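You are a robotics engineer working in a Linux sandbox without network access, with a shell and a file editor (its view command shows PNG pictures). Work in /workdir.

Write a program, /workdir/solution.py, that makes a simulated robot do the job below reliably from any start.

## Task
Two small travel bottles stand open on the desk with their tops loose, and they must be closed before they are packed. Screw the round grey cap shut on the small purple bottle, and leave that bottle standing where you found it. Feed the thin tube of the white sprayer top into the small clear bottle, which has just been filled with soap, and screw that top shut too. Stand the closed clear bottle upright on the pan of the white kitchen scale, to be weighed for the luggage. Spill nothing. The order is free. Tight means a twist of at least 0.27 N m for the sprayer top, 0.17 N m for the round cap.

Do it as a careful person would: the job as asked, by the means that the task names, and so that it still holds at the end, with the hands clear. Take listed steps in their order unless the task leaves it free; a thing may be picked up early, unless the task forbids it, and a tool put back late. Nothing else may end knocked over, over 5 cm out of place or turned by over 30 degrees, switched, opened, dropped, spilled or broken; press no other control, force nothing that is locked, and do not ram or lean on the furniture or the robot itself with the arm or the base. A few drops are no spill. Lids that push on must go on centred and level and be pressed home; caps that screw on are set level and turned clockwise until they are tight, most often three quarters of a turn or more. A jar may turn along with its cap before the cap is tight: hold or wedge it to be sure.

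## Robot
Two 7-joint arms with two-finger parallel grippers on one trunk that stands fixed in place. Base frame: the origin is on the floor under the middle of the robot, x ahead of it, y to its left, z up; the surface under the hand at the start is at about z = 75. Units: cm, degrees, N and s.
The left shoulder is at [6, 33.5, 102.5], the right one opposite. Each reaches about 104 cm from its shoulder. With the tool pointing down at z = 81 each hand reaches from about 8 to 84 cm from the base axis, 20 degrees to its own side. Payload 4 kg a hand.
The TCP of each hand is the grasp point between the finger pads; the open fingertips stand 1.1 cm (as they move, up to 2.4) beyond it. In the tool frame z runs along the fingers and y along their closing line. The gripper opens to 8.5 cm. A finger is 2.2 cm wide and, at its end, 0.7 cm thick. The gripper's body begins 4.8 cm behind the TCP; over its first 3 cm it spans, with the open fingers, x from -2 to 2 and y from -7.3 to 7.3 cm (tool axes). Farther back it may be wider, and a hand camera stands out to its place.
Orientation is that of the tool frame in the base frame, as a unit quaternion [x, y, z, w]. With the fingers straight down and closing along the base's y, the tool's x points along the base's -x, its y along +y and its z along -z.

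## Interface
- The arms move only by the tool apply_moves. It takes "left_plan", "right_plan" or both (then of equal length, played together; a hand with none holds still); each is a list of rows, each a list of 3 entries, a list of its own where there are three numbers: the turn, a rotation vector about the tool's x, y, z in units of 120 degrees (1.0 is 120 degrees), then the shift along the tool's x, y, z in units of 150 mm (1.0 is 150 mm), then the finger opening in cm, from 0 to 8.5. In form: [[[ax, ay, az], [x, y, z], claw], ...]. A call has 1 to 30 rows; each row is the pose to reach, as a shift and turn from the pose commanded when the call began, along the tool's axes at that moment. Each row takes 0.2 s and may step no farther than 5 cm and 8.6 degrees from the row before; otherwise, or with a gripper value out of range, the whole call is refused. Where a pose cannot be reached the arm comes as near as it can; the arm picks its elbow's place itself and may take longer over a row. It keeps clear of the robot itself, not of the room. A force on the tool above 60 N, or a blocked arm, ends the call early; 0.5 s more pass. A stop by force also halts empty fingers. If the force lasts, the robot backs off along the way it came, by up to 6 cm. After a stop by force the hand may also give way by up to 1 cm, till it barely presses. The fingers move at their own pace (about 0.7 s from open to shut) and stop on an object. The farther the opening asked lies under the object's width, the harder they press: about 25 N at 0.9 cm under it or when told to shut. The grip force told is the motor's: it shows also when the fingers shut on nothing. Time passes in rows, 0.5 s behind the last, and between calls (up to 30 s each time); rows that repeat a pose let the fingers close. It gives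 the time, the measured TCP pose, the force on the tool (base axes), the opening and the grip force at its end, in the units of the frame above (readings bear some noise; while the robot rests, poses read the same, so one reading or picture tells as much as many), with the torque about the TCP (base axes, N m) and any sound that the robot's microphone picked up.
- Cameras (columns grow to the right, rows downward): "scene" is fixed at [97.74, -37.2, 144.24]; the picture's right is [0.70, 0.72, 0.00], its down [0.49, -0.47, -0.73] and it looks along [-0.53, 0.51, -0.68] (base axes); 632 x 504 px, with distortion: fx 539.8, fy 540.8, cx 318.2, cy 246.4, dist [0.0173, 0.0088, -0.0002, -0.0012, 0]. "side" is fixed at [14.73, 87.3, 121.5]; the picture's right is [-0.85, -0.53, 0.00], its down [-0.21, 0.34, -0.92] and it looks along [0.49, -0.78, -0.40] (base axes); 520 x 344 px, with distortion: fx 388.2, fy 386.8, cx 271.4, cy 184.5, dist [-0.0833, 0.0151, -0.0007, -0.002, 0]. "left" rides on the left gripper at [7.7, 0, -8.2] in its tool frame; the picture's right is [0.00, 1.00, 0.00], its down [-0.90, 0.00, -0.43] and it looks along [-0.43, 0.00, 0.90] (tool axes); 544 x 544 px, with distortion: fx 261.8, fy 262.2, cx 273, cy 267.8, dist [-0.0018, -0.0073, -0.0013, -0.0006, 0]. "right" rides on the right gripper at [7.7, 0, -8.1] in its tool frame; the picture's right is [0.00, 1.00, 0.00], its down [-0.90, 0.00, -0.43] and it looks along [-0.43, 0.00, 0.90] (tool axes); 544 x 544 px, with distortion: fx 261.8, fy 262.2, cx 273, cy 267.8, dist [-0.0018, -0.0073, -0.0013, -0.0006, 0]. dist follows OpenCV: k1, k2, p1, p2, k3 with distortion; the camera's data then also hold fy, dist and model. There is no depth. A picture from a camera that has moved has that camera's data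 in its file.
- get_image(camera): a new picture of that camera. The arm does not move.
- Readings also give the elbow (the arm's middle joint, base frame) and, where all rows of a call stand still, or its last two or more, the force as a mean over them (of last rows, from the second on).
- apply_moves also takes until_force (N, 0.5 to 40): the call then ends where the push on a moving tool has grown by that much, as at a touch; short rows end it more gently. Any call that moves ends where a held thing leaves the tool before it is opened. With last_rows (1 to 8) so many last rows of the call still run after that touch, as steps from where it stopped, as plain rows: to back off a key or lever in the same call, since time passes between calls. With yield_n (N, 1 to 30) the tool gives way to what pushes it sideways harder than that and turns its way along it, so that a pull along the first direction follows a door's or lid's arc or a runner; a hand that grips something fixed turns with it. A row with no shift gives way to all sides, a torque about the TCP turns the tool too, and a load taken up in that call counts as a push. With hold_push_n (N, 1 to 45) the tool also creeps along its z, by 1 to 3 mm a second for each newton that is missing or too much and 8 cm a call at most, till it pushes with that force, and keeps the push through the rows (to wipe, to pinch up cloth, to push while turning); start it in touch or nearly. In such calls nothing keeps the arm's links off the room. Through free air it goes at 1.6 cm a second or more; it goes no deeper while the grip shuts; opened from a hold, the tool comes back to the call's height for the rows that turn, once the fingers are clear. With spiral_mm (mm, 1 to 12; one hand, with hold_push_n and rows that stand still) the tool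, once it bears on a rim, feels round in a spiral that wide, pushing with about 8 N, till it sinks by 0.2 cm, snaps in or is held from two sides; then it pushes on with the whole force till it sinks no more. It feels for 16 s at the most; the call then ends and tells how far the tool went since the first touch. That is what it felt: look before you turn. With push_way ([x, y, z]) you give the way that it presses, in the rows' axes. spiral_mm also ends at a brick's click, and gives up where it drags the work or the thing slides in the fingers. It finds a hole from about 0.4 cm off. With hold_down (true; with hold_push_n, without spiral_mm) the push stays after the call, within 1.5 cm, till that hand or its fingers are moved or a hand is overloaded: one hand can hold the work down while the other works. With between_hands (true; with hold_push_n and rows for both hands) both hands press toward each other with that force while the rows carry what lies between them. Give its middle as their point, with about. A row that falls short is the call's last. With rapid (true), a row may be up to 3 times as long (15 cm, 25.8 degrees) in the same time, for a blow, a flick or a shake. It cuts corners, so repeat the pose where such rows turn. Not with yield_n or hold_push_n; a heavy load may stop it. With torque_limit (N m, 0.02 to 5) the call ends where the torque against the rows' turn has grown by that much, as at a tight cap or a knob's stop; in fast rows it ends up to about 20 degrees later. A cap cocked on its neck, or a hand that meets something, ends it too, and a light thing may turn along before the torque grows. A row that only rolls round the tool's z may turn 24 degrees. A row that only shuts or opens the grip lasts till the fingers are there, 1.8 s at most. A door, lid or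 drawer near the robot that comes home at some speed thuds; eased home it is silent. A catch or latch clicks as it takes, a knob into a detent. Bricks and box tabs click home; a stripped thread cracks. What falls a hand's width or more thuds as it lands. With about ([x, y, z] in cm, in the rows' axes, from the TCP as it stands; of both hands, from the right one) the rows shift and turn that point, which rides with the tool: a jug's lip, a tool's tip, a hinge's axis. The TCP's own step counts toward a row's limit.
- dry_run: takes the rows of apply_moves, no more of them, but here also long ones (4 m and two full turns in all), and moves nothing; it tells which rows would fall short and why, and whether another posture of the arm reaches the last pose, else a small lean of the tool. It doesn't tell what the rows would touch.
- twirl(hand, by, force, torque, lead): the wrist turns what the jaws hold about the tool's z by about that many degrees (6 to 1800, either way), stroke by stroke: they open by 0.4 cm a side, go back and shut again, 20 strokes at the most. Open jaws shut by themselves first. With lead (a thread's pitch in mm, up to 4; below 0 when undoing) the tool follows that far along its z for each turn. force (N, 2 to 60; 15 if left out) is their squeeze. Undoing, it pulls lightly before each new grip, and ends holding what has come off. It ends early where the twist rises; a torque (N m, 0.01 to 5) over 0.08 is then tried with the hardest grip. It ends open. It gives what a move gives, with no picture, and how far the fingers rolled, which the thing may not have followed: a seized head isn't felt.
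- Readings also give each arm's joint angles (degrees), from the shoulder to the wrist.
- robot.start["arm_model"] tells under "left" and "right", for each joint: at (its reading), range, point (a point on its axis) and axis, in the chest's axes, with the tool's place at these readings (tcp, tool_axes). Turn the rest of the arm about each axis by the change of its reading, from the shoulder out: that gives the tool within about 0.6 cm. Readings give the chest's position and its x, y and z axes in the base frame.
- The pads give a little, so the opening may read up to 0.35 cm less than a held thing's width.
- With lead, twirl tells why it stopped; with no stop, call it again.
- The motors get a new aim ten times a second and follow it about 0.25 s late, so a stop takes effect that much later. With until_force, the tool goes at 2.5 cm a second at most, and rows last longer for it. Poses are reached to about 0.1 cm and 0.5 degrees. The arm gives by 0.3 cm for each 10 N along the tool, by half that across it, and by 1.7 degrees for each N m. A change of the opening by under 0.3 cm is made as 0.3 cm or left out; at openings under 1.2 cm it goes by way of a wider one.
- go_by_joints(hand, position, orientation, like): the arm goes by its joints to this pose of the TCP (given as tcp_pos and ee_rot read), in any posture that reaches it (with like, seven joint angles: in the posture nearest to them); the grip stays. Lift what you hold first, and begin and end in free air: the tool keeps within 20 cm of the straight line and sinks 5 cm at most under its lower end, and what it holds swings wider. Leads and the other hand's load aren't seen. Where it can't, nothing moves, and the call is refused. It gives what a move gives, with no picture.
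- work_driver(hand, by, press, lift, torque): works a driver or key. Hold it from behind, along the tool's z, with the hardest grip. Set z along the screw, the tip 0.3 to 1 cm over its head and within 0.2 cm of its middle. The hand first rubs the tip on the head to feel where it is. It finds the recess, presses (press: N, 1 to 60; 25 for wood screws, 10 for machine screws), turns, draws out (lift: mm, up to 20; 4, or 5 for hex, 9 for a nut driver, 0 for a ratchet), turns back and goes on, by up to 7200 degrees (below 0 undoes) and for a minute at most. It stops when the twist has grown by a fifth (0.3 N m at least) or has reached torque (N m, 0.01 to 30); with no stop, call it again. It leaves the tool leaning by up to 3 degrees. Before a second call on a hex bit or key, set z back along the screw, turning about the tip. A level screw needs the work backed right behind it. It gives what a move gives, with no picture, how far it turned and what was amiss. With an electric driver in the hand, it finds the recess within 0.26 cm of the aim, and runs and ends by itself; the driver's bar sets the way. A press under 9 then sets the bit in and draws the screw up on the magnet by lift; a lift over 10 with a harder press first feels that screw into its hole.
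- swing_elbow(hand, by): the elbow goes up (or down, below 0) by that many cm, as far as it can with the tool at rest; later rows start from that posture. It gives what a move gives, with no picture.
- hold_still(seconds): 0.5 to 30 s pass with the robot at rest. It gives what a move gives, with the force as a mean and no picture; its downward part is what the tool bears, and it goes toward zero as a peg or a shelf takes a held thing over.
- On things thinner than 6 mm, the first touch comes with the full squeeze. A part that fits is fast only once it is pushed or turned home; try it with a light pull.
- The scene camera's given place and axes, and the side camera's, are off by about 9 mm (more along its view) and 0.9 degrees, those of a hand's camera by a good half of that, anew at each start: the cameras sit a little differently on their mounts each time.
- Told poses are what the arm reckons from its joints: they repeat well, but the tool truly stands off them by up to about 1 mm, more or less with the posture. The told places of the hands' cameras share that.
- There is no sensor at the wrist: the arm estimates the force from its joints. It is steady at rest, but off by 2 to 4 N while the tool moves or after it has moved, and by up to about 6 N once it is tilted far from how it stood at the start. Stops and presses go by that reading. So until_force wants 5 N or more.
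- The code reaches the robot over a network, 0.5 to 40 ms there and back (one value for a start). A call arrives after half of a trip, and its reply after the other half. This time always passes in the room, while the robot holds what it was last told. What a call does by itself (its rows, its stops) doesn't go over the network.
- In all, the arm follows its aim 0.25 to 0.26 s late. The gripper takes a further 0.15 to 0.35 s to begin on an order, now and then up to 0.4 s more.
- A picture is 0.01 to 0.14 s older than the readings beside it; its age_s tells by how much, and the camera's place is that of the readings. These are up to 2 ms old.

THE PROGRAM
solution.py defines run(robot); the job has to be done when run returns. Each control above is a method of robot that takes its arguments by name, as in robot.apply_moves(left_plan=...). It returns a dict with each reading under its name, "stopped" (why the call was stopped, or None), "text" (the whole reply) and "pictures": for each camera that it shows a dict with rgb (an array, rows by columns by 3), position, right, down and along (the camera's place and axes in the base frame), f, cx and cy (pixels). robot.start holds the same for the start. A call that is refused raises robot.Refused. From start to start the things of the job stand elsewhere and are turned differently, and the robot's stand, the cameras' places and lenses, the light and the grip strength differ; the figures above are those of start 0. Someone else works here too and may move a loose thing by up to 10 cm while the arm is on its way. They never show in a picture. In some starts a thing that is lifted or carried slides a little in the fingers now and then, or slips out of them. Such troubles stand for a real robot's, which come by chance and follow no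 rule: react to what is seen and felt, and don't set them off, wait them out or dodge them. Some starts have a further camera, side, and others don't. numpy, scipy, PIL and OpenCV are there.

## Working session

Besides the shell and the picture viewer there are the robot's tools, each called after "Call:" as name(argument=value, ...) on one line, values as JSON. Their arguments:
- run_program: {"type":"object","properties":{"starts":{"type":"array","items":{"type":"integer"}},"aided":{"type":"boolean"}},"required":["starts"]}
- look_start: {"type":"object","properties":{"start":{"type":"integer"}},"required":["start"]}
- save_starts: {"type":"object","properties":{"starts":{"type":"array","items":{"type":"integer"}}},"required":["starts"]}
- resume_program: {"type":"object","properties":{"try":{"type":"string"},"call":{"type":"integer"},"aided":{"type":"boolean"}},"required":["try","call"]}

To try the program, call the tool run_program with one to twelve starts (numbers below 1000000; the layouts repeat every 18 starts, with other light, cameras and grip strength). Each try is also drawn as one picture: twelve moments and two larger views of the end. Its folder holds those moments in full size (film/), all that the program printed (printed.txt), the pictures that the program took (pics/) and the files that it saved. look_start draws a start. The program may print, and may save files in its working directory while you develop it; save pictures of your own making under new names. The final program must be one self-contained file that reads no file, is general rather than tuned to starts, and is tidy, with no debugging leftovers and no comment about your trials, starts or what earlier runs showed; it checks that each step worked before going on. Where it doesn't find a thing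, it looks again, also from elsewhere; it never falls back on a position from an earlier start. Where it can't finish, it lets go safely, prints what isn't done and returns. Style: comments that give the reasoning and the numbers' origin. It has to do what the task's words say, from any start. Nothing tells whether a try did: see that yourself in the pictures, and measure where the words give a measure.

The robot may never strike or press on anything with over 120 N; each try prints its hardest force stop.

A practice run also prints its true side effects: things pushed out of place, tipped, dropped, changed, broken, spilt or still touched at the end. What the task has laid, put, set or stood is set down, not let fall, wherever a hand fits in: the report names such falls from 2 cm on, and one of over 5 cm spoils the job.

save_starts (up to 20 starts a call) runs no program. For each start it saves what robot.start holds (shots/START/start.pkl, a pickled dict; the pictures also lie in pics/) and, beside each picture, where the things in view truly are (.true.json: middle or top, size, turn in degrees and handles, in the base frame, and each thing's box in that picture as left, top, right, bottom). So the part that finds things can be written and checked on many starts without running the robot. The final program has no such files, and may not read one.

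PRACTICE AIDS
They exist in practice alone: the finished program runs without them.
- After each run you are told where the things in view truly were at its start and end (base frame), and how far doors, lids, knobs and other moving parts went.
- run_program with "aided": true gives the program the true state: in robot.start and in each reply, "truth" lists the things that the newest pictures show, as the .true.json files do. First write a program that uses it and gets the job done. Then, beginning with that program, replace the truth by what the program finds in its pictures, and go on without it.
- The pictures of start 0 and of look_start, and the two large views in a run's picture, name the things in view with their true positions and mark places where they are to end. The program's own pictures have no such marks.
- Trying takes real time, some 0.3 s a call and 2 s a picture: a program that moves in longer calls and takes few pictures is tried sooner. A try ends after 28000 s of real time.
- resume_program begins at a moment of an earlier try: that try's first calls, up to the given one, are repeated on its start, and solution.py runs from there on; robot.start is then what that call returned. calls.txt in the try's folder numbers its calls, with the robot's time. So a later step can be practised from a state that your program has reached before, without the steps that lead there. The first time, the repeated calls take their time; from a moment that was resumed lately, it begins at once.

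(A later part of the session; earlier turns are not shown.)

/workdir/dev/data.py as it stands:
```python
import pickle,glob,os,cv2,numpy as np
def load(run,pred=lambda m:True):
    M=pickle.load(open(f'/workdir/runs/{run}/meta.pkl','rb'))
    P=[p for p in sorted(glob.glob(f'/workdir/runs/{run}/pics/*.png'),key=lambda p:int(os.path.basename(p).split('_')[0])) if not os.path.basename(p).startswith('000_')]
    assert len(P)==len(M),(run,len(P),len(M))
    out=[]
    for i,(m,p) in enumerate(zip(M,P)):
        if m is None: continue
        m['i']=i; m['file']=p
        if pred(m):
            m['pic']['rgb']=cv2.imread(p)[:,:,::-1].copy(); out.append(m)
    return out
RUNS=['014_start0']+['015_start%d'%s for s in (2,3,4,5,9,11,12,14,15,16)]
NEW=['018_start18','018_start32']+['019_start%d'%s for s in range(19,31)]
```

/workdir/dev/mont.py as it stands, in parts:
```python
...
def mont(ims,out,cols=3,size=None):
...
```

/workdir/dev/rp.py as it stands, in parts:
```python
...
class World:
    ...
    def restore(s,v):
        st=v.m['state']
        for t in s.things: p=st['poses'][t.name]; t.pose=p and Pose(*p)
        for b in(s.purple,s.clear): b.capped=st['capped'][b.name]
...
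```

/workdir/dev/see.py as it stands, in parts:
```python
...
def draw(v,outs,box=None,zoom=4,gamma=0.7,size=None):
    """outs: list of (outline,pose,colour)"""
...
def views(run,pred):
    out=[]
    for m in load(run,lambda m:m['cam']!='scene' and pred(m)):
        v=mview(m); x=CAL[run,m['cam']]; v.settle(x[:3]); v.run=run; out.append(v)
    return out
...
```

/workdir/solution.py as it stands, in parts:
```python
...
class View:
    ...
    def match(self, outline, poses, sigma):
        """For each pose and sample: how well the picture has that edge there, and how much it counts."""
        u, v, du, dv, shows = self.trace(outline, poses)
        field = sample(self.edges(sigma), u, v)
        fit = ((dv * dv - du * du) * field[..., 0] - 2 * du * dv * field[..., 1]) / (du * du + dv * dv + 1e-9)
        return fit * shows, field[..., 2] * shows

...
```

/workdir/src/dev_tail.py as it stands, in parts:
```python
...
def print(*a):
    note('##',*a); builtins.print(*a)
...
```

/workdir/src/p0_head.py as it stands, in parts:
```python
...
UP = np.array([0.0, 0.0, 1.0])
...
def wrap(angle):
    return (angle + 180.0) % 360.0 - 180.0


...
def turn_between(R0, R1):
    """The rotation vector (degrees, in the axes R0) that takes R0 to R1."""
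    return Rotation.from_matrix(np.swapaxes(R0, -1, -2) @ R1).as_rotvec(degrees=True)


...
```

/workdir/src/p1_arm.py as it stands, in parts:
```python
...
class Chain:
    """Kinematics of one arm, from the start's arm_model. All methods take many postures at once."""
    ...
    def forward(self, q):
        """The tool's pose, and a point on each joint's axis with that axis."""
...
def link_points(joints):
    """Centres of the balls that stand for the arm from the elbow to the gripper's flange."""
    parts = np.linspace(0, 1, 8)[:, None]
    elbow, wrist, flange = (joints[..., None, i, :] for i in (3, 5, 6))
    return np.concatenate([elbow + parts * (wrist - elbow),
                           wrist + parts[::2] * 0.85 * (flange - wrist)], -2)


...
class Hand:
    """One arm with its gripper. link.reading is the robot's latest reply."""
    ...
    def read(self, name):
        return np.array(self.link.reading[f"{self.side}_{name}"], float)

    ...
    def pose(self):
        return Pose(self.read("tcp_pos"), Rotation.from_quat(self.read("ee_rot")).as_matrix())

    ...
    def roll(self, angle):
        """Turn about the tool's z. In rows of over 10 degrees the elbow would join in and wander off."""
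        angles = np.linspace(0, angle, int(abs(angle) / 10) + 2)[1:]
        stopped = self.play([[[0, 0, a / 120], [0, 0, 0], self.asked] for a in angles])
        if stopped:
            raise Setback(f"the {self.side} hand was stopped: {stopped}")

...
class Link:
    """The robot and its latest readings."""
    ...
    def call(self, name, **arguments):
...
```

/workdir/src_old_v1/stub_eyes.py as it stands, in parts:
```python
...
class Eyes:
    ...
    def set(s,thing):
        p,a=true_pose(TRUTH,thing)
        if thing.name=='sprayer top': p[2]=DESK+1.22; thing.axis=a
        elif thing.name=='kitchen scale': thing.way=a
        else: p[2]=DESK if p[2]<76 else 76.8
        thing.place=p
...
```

```bash
cd /workdir; for s in 39 43; do echo "== $s"; grep -E "^(confirm (clear|kit)|search clear|floor|##|stood)|heard|stopped \(" runs/025_start$s/log.txt | cut -c1-100 | sed -n '/^## Tr/{x;p;x;p;:a;n;p;ba};h' | head -22; done; cat > dev/k7.py <<'E'
exec(open('/workdir/dev/rp.py').read())
def show(run,pred,what,n=99):
    w=World(run,pred); out=[]
    for v in w.views[:n]:
        w.restore(v); w.clear.tight=w.purple.tight=True; t=getattr(w,what); print(run,v.i,v.tag,v.m['cam'])
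        out.append(draw(v,[(t.outline,t.pose,(0,0,255))],size=300,gamma=1))
    return out
ims=[]
ims+=show('025_start35',lambda m:m['tag'].startswith('check_top'),'purple',1)
ims+=show('025_start48',lambda m:m['tag'].startswith('grasp pick'),'cap',1)
for s in (35,39,43): ims+=show('025_start%d'%s,lambda m:m['tag'].startswith(('carry ','check_weigh')) and m['state']['capped']['clear bottle'],'clear',2)
mont(ims,'/tmp/a.png',4)
E
python dev/k7.py
```

```text
== 39
confirm clear bottle 0.33 [ 0.03 -0.02  0.  ] 
## Trouble in standing the clear bottle on the scale: the clear bottle is not where it was
search clear bottle [ 55.97 -16.07   0.  ] [0.86 0.86 0.45] 
confirm clear bottle 0.59 [0.   0.01 0.  ] 
confirm clear bottle 0.54 [-0.02 -0.    0.  ] 
confirm clear bottle 0.32 [-0.07 -0.04  0.  ] 
## Trouble in standing the clear bottle on the scale: the clear bottle is not where it was
search clear bottle [ 55.92 -16.03   0.  ] [0.87 0.87 0.45] 
confirm clear bottle 0.60 [0.1 0.  0. ] 
confirm clear bottle 0.57 [-0.1  -0.06  0.  ] 
confirm clear bottle 0.29 [-0.01 -0.    0.  ] 
stood 0.28 
floor 0.0799922600103713
confirm clear bottle 0.61 [0.08 0.02 0.  ] 
confirm kitchen scale 1.30 [ 0.1  -0.06  0.75] 
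confirm clear bottle 0.75 [-0.11  0.06  0.  ] 
== 43
confirm clear bottle 0.37 [0.01 0.   0.  ] 
## Trouble in standing the clear bottle on the scale: the clear bottle is not where it was
search clear bottle [5.587e+01 3.000e-02 0.000e+00] [0.66 0.49 0.49] 
confirm clear bottle 0.53 [0.16 0.   0.  ] 
confirm clear bottle 0.52 [-0.05 -0.03  0.  ] 
confirm clear bottle 0.32 [-0.07 -0.02  0.  ] 
## Trouble in standing the clear bottle on the scale: the clear bottle is not where it was
search clear bottle [ 80.36 -36.58   0.  ] [0.65 0.51 0.51] 
search clear bottle [ 98.4  -14.61   0.  ] [0.67 0.52 0.52] 
confirm clear bottle 0.50 [0.66 0.34 0.  ] 
296 t658 ap r n3 p[ 95.3 -14.3  84.8] q[ 17  69   3  44  30  20 -41] o6.59/0 F[ 2  0 -1]  heard: thu
confirm clear bottle 0.40 [-0.17  0.15  0.  ] 
## Trouble in standing the clear bottle on the scale: the clear bottle is not where it was
search clear bottle [ 80.33 -36.55   0.  ] [0.65 0.52 0.51] 
search clear bottle [ 81.38 -39.55   0.  ] [0.67 0.52 0.51] 
confirm clear bottle 0.42 [1.29 0.06 0.  ] 
## Trouble in standing the clear bottle on the scale: the clear bottle is not where it was
search clear bottle [ 80.34 -36.49   0.  ] [0.65 0.51 0.51] 
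search clear bottle [ 5.59e+01 -2.00e-02  0.00e+00] [0.66 0.51 0.49] 
confirm clear bottle 0.59 [-0.02  0.19  0.  ] 
confirm clear bottle 0.63 [-0.07 -0.18  0.  ] 
confirm clear bottle 0.27 [0. 0. 0.] 
025_start35 63 check_top screw right
025_start48 16 grasp pick right
025_start35 125 carry carry_on left
025_start39 76 carry carry_on left
025_start43 145 carry carry_on right
```

View /tmp/a.png

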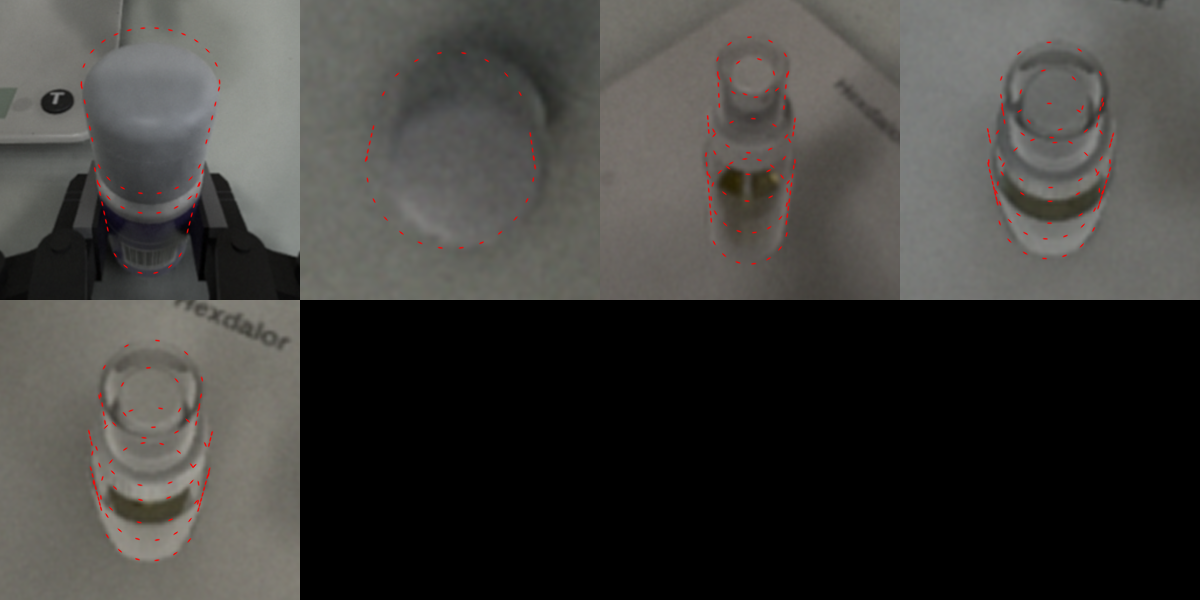

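```bash
cd /workdir; grep -n twirl runs/025_start35/calls.txt | sed -n '6,8p'; grep -E " tw " runs/025_start35/log.txt | sed -n '7p;14,16p' | cut -c1-120; grep -B1 "^stood" runs/025_start35/log.txt | grep -v "^--\|^stood" | cut -c1-100 | head -6; cat > dev/x_tw.py <<'E'

def run(robot):
    link=Link(robot); hand=Hand(link,'right' if robot.start['right_opening']>3.2 else 'left'); first=hand.pose; o='left' if hand.side=='right' else 'right'
    for k in range(13):
        r=link.call("twirl", hand=hand.side, by=80, force=15, torque=0.45, lead=2.5); hand.asked=hand.opening
        T={t['name']:t for t in robot.get_image(camera=o)['truth']}; A,B=T['sprayer top'],T['travel spray bottle']
        print(r['fingers rolled'],bool(r['stopped']),'rel %.0f bot %.0f tilt %d'%(wrap(A['yaw']-B['yaw']),B['yaw'],B['tilt']),B['centre'],r[o+'_opening'],r[o+'_finger_force'],np.round(r[o+'_wrist_force']))
        back=turn_between(hand.pose.R,first.R)[2]
        if abs(back)>20: hand.roll(back)
E
cd src; cat p0_head.py p1_arm.py ../dev/x_tw.py > ../solution.py; cd ..; cat > dev/r1.py <<'E'
exec(open('/workdir/dev/rp.py').read())
import re
st=pickle.load(open(sorted(glob.glob('/workdir/shots/*/start.pkl'))[0],'rb')); C={s[0]:Chain(st,s) for s in('left','right')}
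def dist(c,q):
    P=link_points(c.forward(np.array([q],float))[1])[0]; o=c.shoulder*[1,-1,1]
    up=o+np.linspace(0,42,15)[:,None]*UP; beam=np.linspace(o,c.shoulder,20)
    return [np.linalg.norm(P[:,None]-X,axis=2).min().round(1) for X in(up,beam)]
ok=[];bad=set()
for f in glob.glob('/workdir/runs/02[35]*/log.txt')+glob.glob('/workdir/runs/01[89]*/log.txt'):
    last='l'
    for l in open(f):
        m=re.match(r'\d+ t\d+ (go|ap) ([lr]) n\d+ p\[.*?\] q\[(.*?)\]',l)
        if m: last=m[2]; ok.append((m[2],tuple(map(int,m[3].split()))))
        m=re.match(r'REFUSED (.*?) \[(.*?)\] \[(.*?)\]',l)
        if m:
            q=[float(x) for x in m[3].split()]; p=np.array(m[2].split(),float)
            s=min('lr',key=lambda s:np.linalg.norm(C[s].forward(np.array([q]))[0].p[0]-p)); bad.add((f[14:25],s,m[1][:18],tuple(p),tuple(map(int,q)),*dist(C[s],q)))
D=np.array([dist(C[s],q) for s,q in set(ok)]); print(np.sort(D[:,0])[:30],np.sort(D[:,1])[:30])
for b in sorted(bad): print(*[np.array(x) if isinstance(x,tuple) else x for x in b])
E
python dev/r1.py
```

```text
211:211 467.7 s twirl
348:348 730.0 s twirl
350:350 739.4 s twirl
348 t730 tw r n0 p[55.8  0.  84.5] q[ 41  50  15  68 -12  64 -65] o3.71/0 F[ 2 -1 -1]  fingers rolled: 80.0 strokes: 2
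362 t805 tw r n0 p[55.8 -0.  84.2] q[ 33  49  -1  69   0  62 -20] o3.65/0 F[-1  0  0] the twist at the wrist rose to the
364 t814 tw r n0 p[56.1 -0.  84.2] q[ 39  50  12  68 -11  63 -66] o3.71/0 F[0 0 0]  fingers rolled: 80.0 strokes: 2
366 t833 tw r n0 p[55.9  0.1 84.2] q[ 32  50  -2  68   1  63 -16] o3.65/0 F[ 0 -2  0] the twist at the wrist rose to the
86 t189 ap l n1 p[42.1 19.4 78.4] q[  69   63    4  122 -106  -63   -4] o3.16/29 F[0 0 0]  
178 t374 ap r n1 p[41.6 20.  78.6] q[ 72  70 -18  84 -83 -80  30] o3.16/29 F[ 3  3 -1]  
296 t650 ap l n1 p[73.8 -5.4 79.7] q[ 33  59  -5  83 -60 -21  48] o2.87/28 F[-1 -1  0]  
316 t675 ap l n1 p[55.   0.  78.5] q[ 61  63   4 115 -60 -64   1] o2.84/29 F[0 0 1]  
426 t958 ap l n1 p[54.6  0.1 78.4] q[ 61  63   3 115 -59 -65   0] o2.75/29 F[-2 -1  0]  
[ 9.5 11.  12.1 12.3 12.4 12.4 12.4 12.6 12.6 12.7 12.8 12.9 13.7 13.7
 13.9 13.9 15.2 15.3 15.5 15.5 16.3 16.5 16.6 18.3 18.3 18.8 18.8 19.1
 19.1 19.1] [ 2.4  2.6  5.2  9.1  9.2  9.2  9.3  9.4  9.6 10.  10.  10.  10.  10.5
 10.5 10.6 10.7 10.7 11.  11.1 11.3 11.3 11.4 11.4 11.4 11.4 11.4 11.5
 11.6 11.6]
018_start18 r it found no way th [ 54. -45. 104.] [ 27  35  12  98  61  79 -83] 60.1 40.0
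018_start32 r it found no way th [ 81. -56. 132.] [-22  25  -1  64 -32  21 -23] 75.5 41.9
018_start32 r it found no way th [ 84. -11. 107.] [  2  42 -10  67 -43  27 -45] 71.8 42.0
019_start22 r it found no way th [ 72. -37. 108.] [ -1  20   5 105  45  -4 -34] 68.8 40.6
019_start22 r it found no way th [ 73. -45. 113.] [ -8  18  -1  98  62   8 -57] 70.0 41.6
019_start22 r it found no way th [ 74. -11. 120.] [ 12  19  -7  91  52   3 -41] 64.8 42.0
019_start30 r it found no way th [ 74. -18. 103.] [ 15  28  -1  94  43  11 -63] 64.8 41.5
019_start30 r it found no way th [ 78. -28. 116.] [  9  22  -1  88  59  16 -65] 66.4 42.0
023_start34 r it found no way th [36. 25. 90.] [  79   67  -22   61   84   94 -130] 3.7 1.8
023_start47 r it found no way th [ 73.   2. 102.] [  5  39 -27  89 -87   0  56] 66.8 42.0
023_start47 r it found no way th [ 73.  13. 121.] [  7  38 -31  72 -67  15  11] 65.9 41.9
023_start47 r it found no way th [74.  5. 98.] [  4  46 -28  84 -79  10  38] 69.2 42.0
025_start35 r it found no way th [37. 21. 90.] [ 76  63 -23  73 -96 -93  44] 7.9 2.7
025_start35 r it found no way th [37. 22. 90.] [  77   69  -22   57   80  100 -130] 5.2 5.0
025_start40 r it found no way th [ 74. -45. 114.] [ -7  18   0  97  64   7 -59] 69.8 41.7
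025_start40 r it found no way th [ 75. -11. 121.] [ 12  19  -7  90  53   2 -42] 64.8 42.0
025_start48 r it found no way th [ 74. -18. 102.] [ 15  28  -1  95  42  12 -61] 64.8 41.5
025_start48 r it found no way th [ 77. -28. 115.] [  8  22  -2  89  58  17 -63] 66.7 42.0
025_start50 l it found no way th [ 51. -11.  96.] [  31   30    0  110 -105   27  -51] 53.7 36.0
025_start50 r it found no way th [ 81. -56. 132.] [-22  25  -2  64 -32  21 -22] 75.5 41.9
025_start50 r it found no way th [ 84. -12. 107.] [  2  42 -10  67 -42  26 -45] 71.8 42.0
```

```bash
cd /workdir; ls; wc -l src/*; cat build.sh; cat src/p5_job.py
```

```text
__pycache__
build.sh
dev
pics
runs
shots
solution.py
src
src_old_v1
start0
tab.py
   83 src/dev_tail.py
   97 src/p0_head.py
  341 src/p1_arm.py
  148 src/p2_things.py
  235 src/p3_see.py
  205 src/p3a_core.py
  277 src/p4_plan.py
  414 src/p5_job.py
   33 src/stub_eyes.py
 1833 total
#!/bin/bash
cd /workdir/src
case $1 in
 stub) cat p0_head.py p1_arm.py p3a_core.py p2_things.py stub_eyes.py p4_plan.py p5_job.py dev_tail.py > ../solution.py;;
 dev) cat p0_head.py p1_arm.py p3a_core.py p2_things.py p3_see.py p4_plan.py p5_job.py dev_tail.py > ../solution.py;;
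 final) cat p0_head.py p1_arm.py p3a_core.py p2_things.py p3_see.py p4_plan.py p5_job.py | grep -v '^ *note(' > ../solution.py;;
esac
python -m py_compile ../solution.py
# ------------------------------------------------------------------------------------------------
# The job
# ------------------------------------------------------------------------------------------------

ANY_TURN = (0, -25, 25, -50, 50, -75, 75)      # of a carried bottle about its own axis
ATTEMPTS = 6            # for each stage
PITCH = 2.5             # mm a turn, of both threads
# Where to feel for a top's seat: the collar has only 0.15 of play on the neck.
PROBES = np.vstack([circles(0.0, [0], 1), circles(0.2, [0], 6), circles(0.0, [0], 1), circles(0.4, [0], 12)])
# Places to look at, for the left hand; the right one takes their mirror images. A picture takes in
# 50 by 30 of the desk, so each place within the arms' reach shows in four or more.
LOOKS = [(46, 26), (63, 26), (80, 24), (80, -6), (63, -6), (46, -6)]
MORE_LOOKS = [(38, 8), (38, 40), (55, 42), (72, 40), (88, 8), (72, 8), (55, 8)]


class Job:
    def __init__(self, robot):
        self.link = Link(robot)
        self.hands = [Hand(self.link, side) for side in ("left", "right")]
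        self.cap, self.sprayer, self.scale = Cap(), Sprayer(), Scale()
        self.purple, self.clear = purple_bottle(self.cap), clear_bottle(self.sprayer)
        self.things = [self.scale, self.purple, self.clear, self.sprayer, self.cap]
        self.planner = Planner(self.hands, self.things, self.scale)
        self.eyes = Eyes(self.link, self.scale)
        self.purple_home = None     # where the purple bottle belongs, once it has been moved

    # ---- getting about

    def boxes(self, hand):
        boxes = hand_boxes(hand.opening)
        if hand.held is self.sprayer:
            tube = (hand.in_hand.p + np.outer(np.linspace(0, Sprayer.TUBE, 5), hand.in_hand.R[:, 2])) * [1, 0, 1]
            boxes = np.vstack([boxes, np.stack([tube - [0.6, 0, 0.6], tube + 0.6], 1)])
        return boxes

    def travel(self, hand, plan):
        other = self.planner.other(hand)
        if not other.way_out:
            try:
                self.park(other)
            except Setback:         # this hand may be what hems it in
                self.park(hand)
                self.park(other)
        hand.travel(plan.route[0], plan.first, self.boxes(hand), self.planner.room(arm=other))

    def park(self, hand):
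        """Take an idle hand to its own side, out of the other's way."""
        rest = Pose(np.array([44.0, 1.4 * hand.chain.shoulder[1], DESK + 22]), aim(0, 70))
        if np.linalg.norm(hand.pose.p - rest.p) > 3:
            posture = min(hand.chain.postures(stacked([rest]))[0, :2], key=lambda q: abs(q[4]) + abs(q[6]))
            hand.travel(rest, posture, self.boxes(hand), self.planner.room(arm=self.planner.other(hand)))

    def descend(self, hand, goal, **options):
        hand.way_out.append(hand.pose)
        hand.move(goal, **options)

    def withdraw(self, hand):
        way, hand.way_out = hand.way_out[::-1], []
        if way:
            hand.move(*way)

    def touch_down(self, hand, goal):
        """Lower the hand to goal or till it bears on something; gives how far it stayed above."""
        for _ in range(8):
            before, way = hand.pose.p[2], between(hand.pose, goal, 0.2, 2)
            stopped = hand.play(hand.rows(way[:30]), until_force=8)
            # The force reads up to 4 N off while the arm moves, so a stop counts once it recurs.
            if hand.pose.p[2] - goal.p[2] < (0.45 if stopped else 0.15) or before - hand.pose.p[2] < 0.15:
                break
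        return hand.pose.p[2] - goal.p[2]

    # ---- looking

    def look(self, hand, place):
        """A list with a view of the place from above, or an empty one if this hand cannot get there."""
        room = self.planner.room(arm=self.planner.other(hand)) if self.planner.other(hand).way_out else Room([])
        plans = hand.choose(look_routes(place), self.boxes(hand), room, [0.0, 0.5, 0.5] * 3)
        if plans:
            self.travel(hand, plans[0])
        return [self.eyes.shoot(hand)] if plans else []

    def survey(self):
        """Find all things afresh; if one is missing, look again from other places."""
        seated = [bottle.top for bottle in (self.purple, self.clear) if bottle.capped]
        sought = [thing for thing in self.things if thing not in seated]
        views = []
        for places, leniency in ((LOOKS, 1.0), (MORE_LOOKS, 0.85)):
            for hand, side in zip(self.hands, (1, -1)):
                if hand.asked < WIDE:
                    hand.grip(WIDE)
                own = [view for x, y in places for view in self.look(hand, np.array([x, side * y, DESK]))]
                self.eyes.calibrate(hand, own)
                views += own
            self.eyes.find(sought, views, leniency)
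            if all(thing.pose is not None for thing in sought):
                return

    def need(self, *things):
        for thing in things:
            if thing.pose is None:
                raise Unfinished(f"the {thing.name} is nowhere to be seen")

    # ---- taking and carrying

    def grasp(self, hand, thing, plan):
        """Go down the plan's route, looking before each leg, and shut the fingers on the thing."""
        planned = thing.pose
        hand.grip(thing.OPEN)
        self.travel(hand, plan)
        views = []
        for leg, goal in enumerate(plan.route[1:] + plan.route[-1:]):
            views.append(self.eyes.shoot(hand))
            self.eyes.confirm(thing, views)
            goal = carried(thing.pose, seen_from(planned, goal))
            if leg < len(plan.route) - 1:
                self.descend(hand, goal, step=2.0)
            elif np.linalg.norm(goal.p - hand.pose.p) > 0.1:
                hand.move(goal)
        if not thing.WIDTHS[0] < hand.grip(0) < thing.WIDTHS[1]:
            hand.grip(thing.OPEN)
            self.eyes.doubts += [(thing, thing.row(thing.pose)[:2])] * 2
            raise Setback(f"the fingers did not shut on the {thing.name}")
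        p, R = seen_from(hand.pose, thing.pose)
        # The pads have centred it and turned it into their plane.
        R = turn(np.degrees(np.cross(R[:, 2], unit(R[:, 2] * [1, 0, 1])))) @ R
        hand.held, hand.in_hand, hand.taken_by = thing, Pose(p * [1, 0, 1], R), plan
        self.planner.on_desk.append(thing.place)

    def hold(self, hand, bottle, plan):
        self.grasp(hand, bottle, plan)
        self.eyes.sight_stood(hand)

    def let_go(self, hand):
        wider = Bottle.OPEN if isinstance(hand.held, Bottle) else min(hand.opening + 1.6, WIDE)
        hand.held = None
        hand.grip(wider)
        self.withdraw(hand)

    def carry(self, hand, bottle, plan, goal):
        _, *way, down, back, up = plan.route
        hand.way_out = [lifted(hand.pose, self.boxes(hand))]
        hand.move(way[0], step=0.7)
        for pose in way[1:]:
            hand.way_out = []
            hand.move(pose, step=1.6, angle=5)
        self.eyes.sight_carried(hand)
        down = placing(hand.in_hand, goal, UP, down.R)
        hand.move(Pose(np.append(down.p[:2], max(hand.pose.p[2], down.p[2] + 0.6)), down.R))
        # Feel for the floor right down to the desk, in case the scale has been moved away.
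        floor = DESK - 0.7 + self.touch_down(hand, shifted(down, (DESK - 0.7 - goal[2]) * UP))
        note("floor", floor - goal[2])
        bottle.pose = Pose(goal, np.eye(3))
        hand.way_out = [up, back]
        self.let_go(hand)
        if abs(floor - goal[2]) > 0.9:
            raise Setback(f"the {bottle.name} did not come to stand where it should")
        self.eyes.confirm(bottle, [self.eyes.shoot(hand)])

    def carry_on(self, hand, bottle, goal, turns, high=False):
        """Carry the held bottle to goal and stand it there, if this grasp allows."""
        other = self.planner.other(hand)
        self.park(other)
        plans = self.planner.carries(hand, bottle, hand.pose, hand.joints, goal, turns,
                                     self.planner.room(arm=other), high)
        if plans:
            self.carry(hand, bottle, plans[0], goal)
        return bool(plans)

    def remove(self, bottle, goals, turns):
        """Take the bottle to the first of the goals that can be got to."""
        for high in (False, True):
            for goal in goals:
                found = self.planner.removal(bottle, goal, turns, high)
                if found:
                    hand, plan = found
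                    self.hold(hand, bottle, plan)
                    if not self.carry_on(hand, bottle, goal, turns, high):
                        hand.barred.append(plan.first)
                        raise Setback(f"no way for the {bottle.name}")
                    return
        raise Unfinished(f"no hand can move the {bottle.name}")

    # ---- closing a bottle

    def close(self, bottle):
        """Close the bottle where it stands if both hands get at it there, else at a free spot."""
        self.need(*[bottle] if bottle.capped else [bottle, bottle.top])
        for _ in range(3):
            station = self.planner.station(bottle, bottle.place)
            if station:
                break
            self.make_room(bottle)
        else:
            raise Setback(f"no room to close the {bottle.name}")
        holder, worker = station.holder, station.worker
        self.hold(holder, bottle, station.hold)
        if not bottle.capped:
            (self.set_cap if bottle is self.purple else self.feed_sprayer)(worker, holder, bottle)
        self.screw(worker, holder, bottle)
        self.park(worker)
        return holder

    def make_room(self, bottle):
        """Take the bottle to where both hands get at it; if the top is the trouble, lay that elsewhere."""
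        spots = self.planner.work_spots(bottle)
        if spots or bottle.capped:
            if bottle is self.purple and self.purple_home is None:
                self.purple_home = bottle.place
            self.remove(bottle, spots, (0,) if bottle is self.purple else ANY_TURN)
            return
        hand, take, lay, pose = self.planner.relay(bottle)
        self.pick(hand, bottle.top, take)
        hand.taken_by, bottle.top.pose = lay, pose
        self.put_down(hand)
        self.let_go(hand)
        self.eyes.confirm(bottle.top, [self.eyes.shoot(hand)])

    def pick(self, hand, top, plan):
        self.grasp(hand, top, plan)
        hand.way_out[1:] = [shifted(hand.pose, 3.0 * UP)]
        self.withdraw(hand)

    def screw_plan(self, hand, holder, bottle):
        plans = self.planner.screws(hand, bottle.place, azimuth_of(holder.pose.R[:, 2]),
                                    self.planner.room(skip=[bottle.top]), self.planner.room(arm=holder))
        if not plans:
            raise Setback(f"no way to the top of the {bottle.name}")
        return plans[0]

    def lower_top(self, hand, holder, bottle, R, gaps):
        """Bring the held top down by those gaps over its seat, aiming anew with both cameras at each."""
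        def over(gap):
            return placing(hand.in_hand, bottle.place + bottle.top.seat.p + gap * UP, bottle.top.seat.R[:, 2], R)

        for gap in gaps:
            self.descend(hand, over(gap), step=1.0)
            for _ in range(3):
                self.eyes.sight_top(hand, holder)
                off = np.linalg.norm(over(gap).p - hand.pose.p)
                if off > 0.05:
                    hand.move(over(gap), step=1.0)
                if off < 0.5:
                    break
        hand.way_out.append(hand.pose)
        self.feel_for_seat(hand, over(0.0))
        bottle.capped, bottle.top.pose, hand.held = True, None, None

    def feel_for_seat(self, hand, seat):
        """Lower the top onto the neck. If it stays on the rim, try again a little to the sides."""
        rim = -np.inf
        for k, aside in enumerate(PROBES):
            if k:
                hand.move(shifted(hand.pose, 0.9 * UP), shifted(hand.pose, 0.9 * UP + aside - PROBES[k - 1]), step=0.5)
            height = self.touch_down(hand, shifted(seat, aside - 0.4 * UP)) - 0.4
            note("short", aside.round(2), "%.2f" % height)
            # On the rim the cap stands 0.85 over its seat and the collar 0.55; heights are seen to 0.2.
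            if height > 1.5 or hand.opening < hand.held.WIDTHS[0]:
                break
            if height < max(0.27, rim - 0.35):
                return
            rim = max(rim, height)
        raise Setback(f"the {hand.held.name} does not go on")

    def set_cap(self, hand, holder, bottle):
        screw = self.screw_plan(hand, holder, bottle)
        picks = self.planner.picks(hand, self.cap, self.planner.room(arm=holder))
        if not picks:
            raise Setback("no way to take the round cap")
        self.pick(hand, self.cap, picks[0])
        self.travel(hand, screw)
        self.lower_top(hand, holder, bottle, screw.route[0].R, (3.0,))      # lower down the cap hides the neck
        hand.way_out = [shifted(hand.pose, 7.5 * UP)]

    def feed_sprayer(self, hand, holder, bottle):
        room = self.planner.room(skip=[self.sprayer], arm=holder)
        for pick in self.planner.picks(hand, self.sprayer, self.planner.room(arm=holder)):
            feeds = self.planner.feeds(hand, seen_from(pick.route[-1], self.sprayer.pose), bottle.place,
                                       azimuth_of(holder.pose.R[:, 2]), room)
            if feeds:
                break
        else:
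            raise Setback("no way to feed the tube in")
        self.pick(hand, self.sprayer, pick)
        self.travel(hand, feeds[0])
        entry = bottle.mouth + Sprayer.TUBE - Sprayer.seat.p[2]         # the tube's tip is level with the mouth
        self.lower_top(hand, holder, bottle, feeds[0].route[0].R, (entry + 2.0, entry + 0.7))
        hand.way_out = way_off(hand.pose)[::-1]
        hand.grip(hand.opening + 1.1)
        self.withdraw(hand)

    def screw(self, hand, holder, bottle):
        """Turn the top stroke by stroke till the twist has stopped the wrist several times in a row."""
        top = bottle.top
        if not hand.way_out:
            plan = self.screw_plan(hand, holder, bottle)
            hand.grip(Cap.OPEN)
            self.travel(hand, plan)
            self.eyes.check_top(holder, hand)
            self.descend(hand, Pose(bottle.place + 12.5 * UP, plan.route[0].R))
            hand.asked = 2 * top.radius + 1.2
            # The fingertips go to the collar's lower rim, or to CAP_GRIP over the cap's.
            tips = top.seat.p[2] + (CAP_GRIP - 0.3 if top is self.cap else -0.7)
            hand.move(Pose(bottle.place + (tips + fingertip(2 * top.radius)) * UP, plan.route[0].R), step=1.0)
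            hand.way_out = [shifted(hand.pose, 7.5 * UP)]
        first, turned, firm = hand.pose, 0.0, 0
        while firm < top.PULLS:
            if turned > 900:        # the threads take one turn and one and a half
                raise Setback(f"the {top.name} does not get tight")
            reply = self.link.call("twirl", hand=hand.side, by=STROKE, force=15, torque=top.TWIST, lead=PITCH)
            hand.asked = hand.opening
            turned += max(reply["fingers rolled"], 10)
            firm = 0 if not reply["stopped"] else firm + 1 if reply["fingers rolled"] < 25 else 1
            note("stroke", turned, reply["fingers rolled"], reply["stopped"], dbg(self, holder, bottle))
            back = turn_between(hand.pose.R, first.R)[2]
            if abs(back) > 20:
                hand.roll(back)
        self.withdraw(hand)
        if not self.eyes.check_top(holder, hand):
            raise Setback(f"the {top.name} sits askew")
        bottle.tight = True

    # ---- the stages

    def close_purple(self):
        if not self.purple.tight:
            self.let_go(self.close(self.purple))
        if self.purple_home is not None:
            self.need(self.purple)
            self.remove(self.purple, [self.purple_home], (0,))
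            self.purple_home = None

    def close_clear(self):
        self.close(self.clear)

    def weigh(self):
        if not self.clear.tight:
            raise Unfinished("it is not closed")
        self.need(self.clear, self.scale)
        holder = next((hand for hand in self.hands if hand.held is self.clear), None)
        if holder and not self.carry_on(holder, self.clear, self.scale.pan, ANY_TURN):
            self.let_go(holder)
        if np.linalg.norm(self.clear.place - self.scale.pan) > 3:
            self.remove(self.clear, [self.scale.pan], ANY_TURN)
            self.check_weighing()
        elif holder:
            self.check_weighing()

    def check_weighing(self):
        """Look from above whether the scale is still where the bottle was stood."""
        for hand in sorted(self.hands, key=lambda hand: np.linalg.norm(hand.pose.p - self.scale.pan)):
            views = self.look(hand, self.scale.place)
            if views:
                self.eyes.confirm(self.scale, views)
                self.eyes.confirm(self.clear, views)
                return

    def put_down(self, hand):
        """Set down what the hand still holds: a bottle where it is, a top where it came from."""
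        if isinstance(hand.held, Bottle):
            foot = carried(hand.pose, hand.in_hand).p
            height = foot[2] - floor_under(foot, self.scale, hand.held.radius)
            if height > 0.2:
                self.touch_down(hand, shifted(hand.pose, -(height + 0.3) * UP))
            back = shifted(hand.pose, -4.0 * hand.pose.R[:, 2] + 2.5 * UP)
            hand.way_out = hand.way_out or [lifted(back, hand_boxes(Bottle.OPEN)), back]
        else:
            self.withdraw(hand)
            self.travel(hand, hand.taken_by)
            self.descend(hand, shifted(hand.taken_by.route[-1], 2.0 * UP))
            self.touch_down(hand, hand.taken_by.route[-1])

    def release(self):
        """Empty both hands and lift them clear, the one that works on a top first."""
        for hand in sorted(self.hands, key=lambda hand: isinstance(hand.held, Bottle)):
            for _ in range(3):
                try:
                    if hand.held and hand.opening > 1.2:
                        self.put_down(hand)
                    if hand.held or hand.way_out:
                        self.let_go(hand)
                    if lifted(hand.pose, self.boxes(hand)).p[2] > hand.pose.p[2] + 1.5:
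                        hand.move(lifted(hand.pose, self.boxes(hand)))
                    break
                except Setback as trouble:
                    print("While letting go:", trouble)

    def run(self):
        stages = ((self.close_purple, "closing the purple bottle where it was found"),
                  (self.close_clear, "closing the clear bottle"),
                  (self.weigh, "standing the clear bottle on the scale"))
        surveyed, undone = False, []
        for stage, goal in stages:
            for _ in range(ATTEMPTS):
                try:
                    if not surveyed:
                        self.survey()
                    surveyed, reason = True, None
                    stage()
                    break
                except (Setback, Unfinished) as trouble:
                    print(f"Trouble in {goal}: {trouble}")
                    surveyed, reason = False, str(trouble)
                    self.release()
                    if isinstance(trouble, Unfinished):
                        break
            if reason:
                undone.append(f"{goal} ({reason})")
        self.release()
        for text in undone:
            print("Not done:", text)


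def run(robot):
    Job(robot).run()
```

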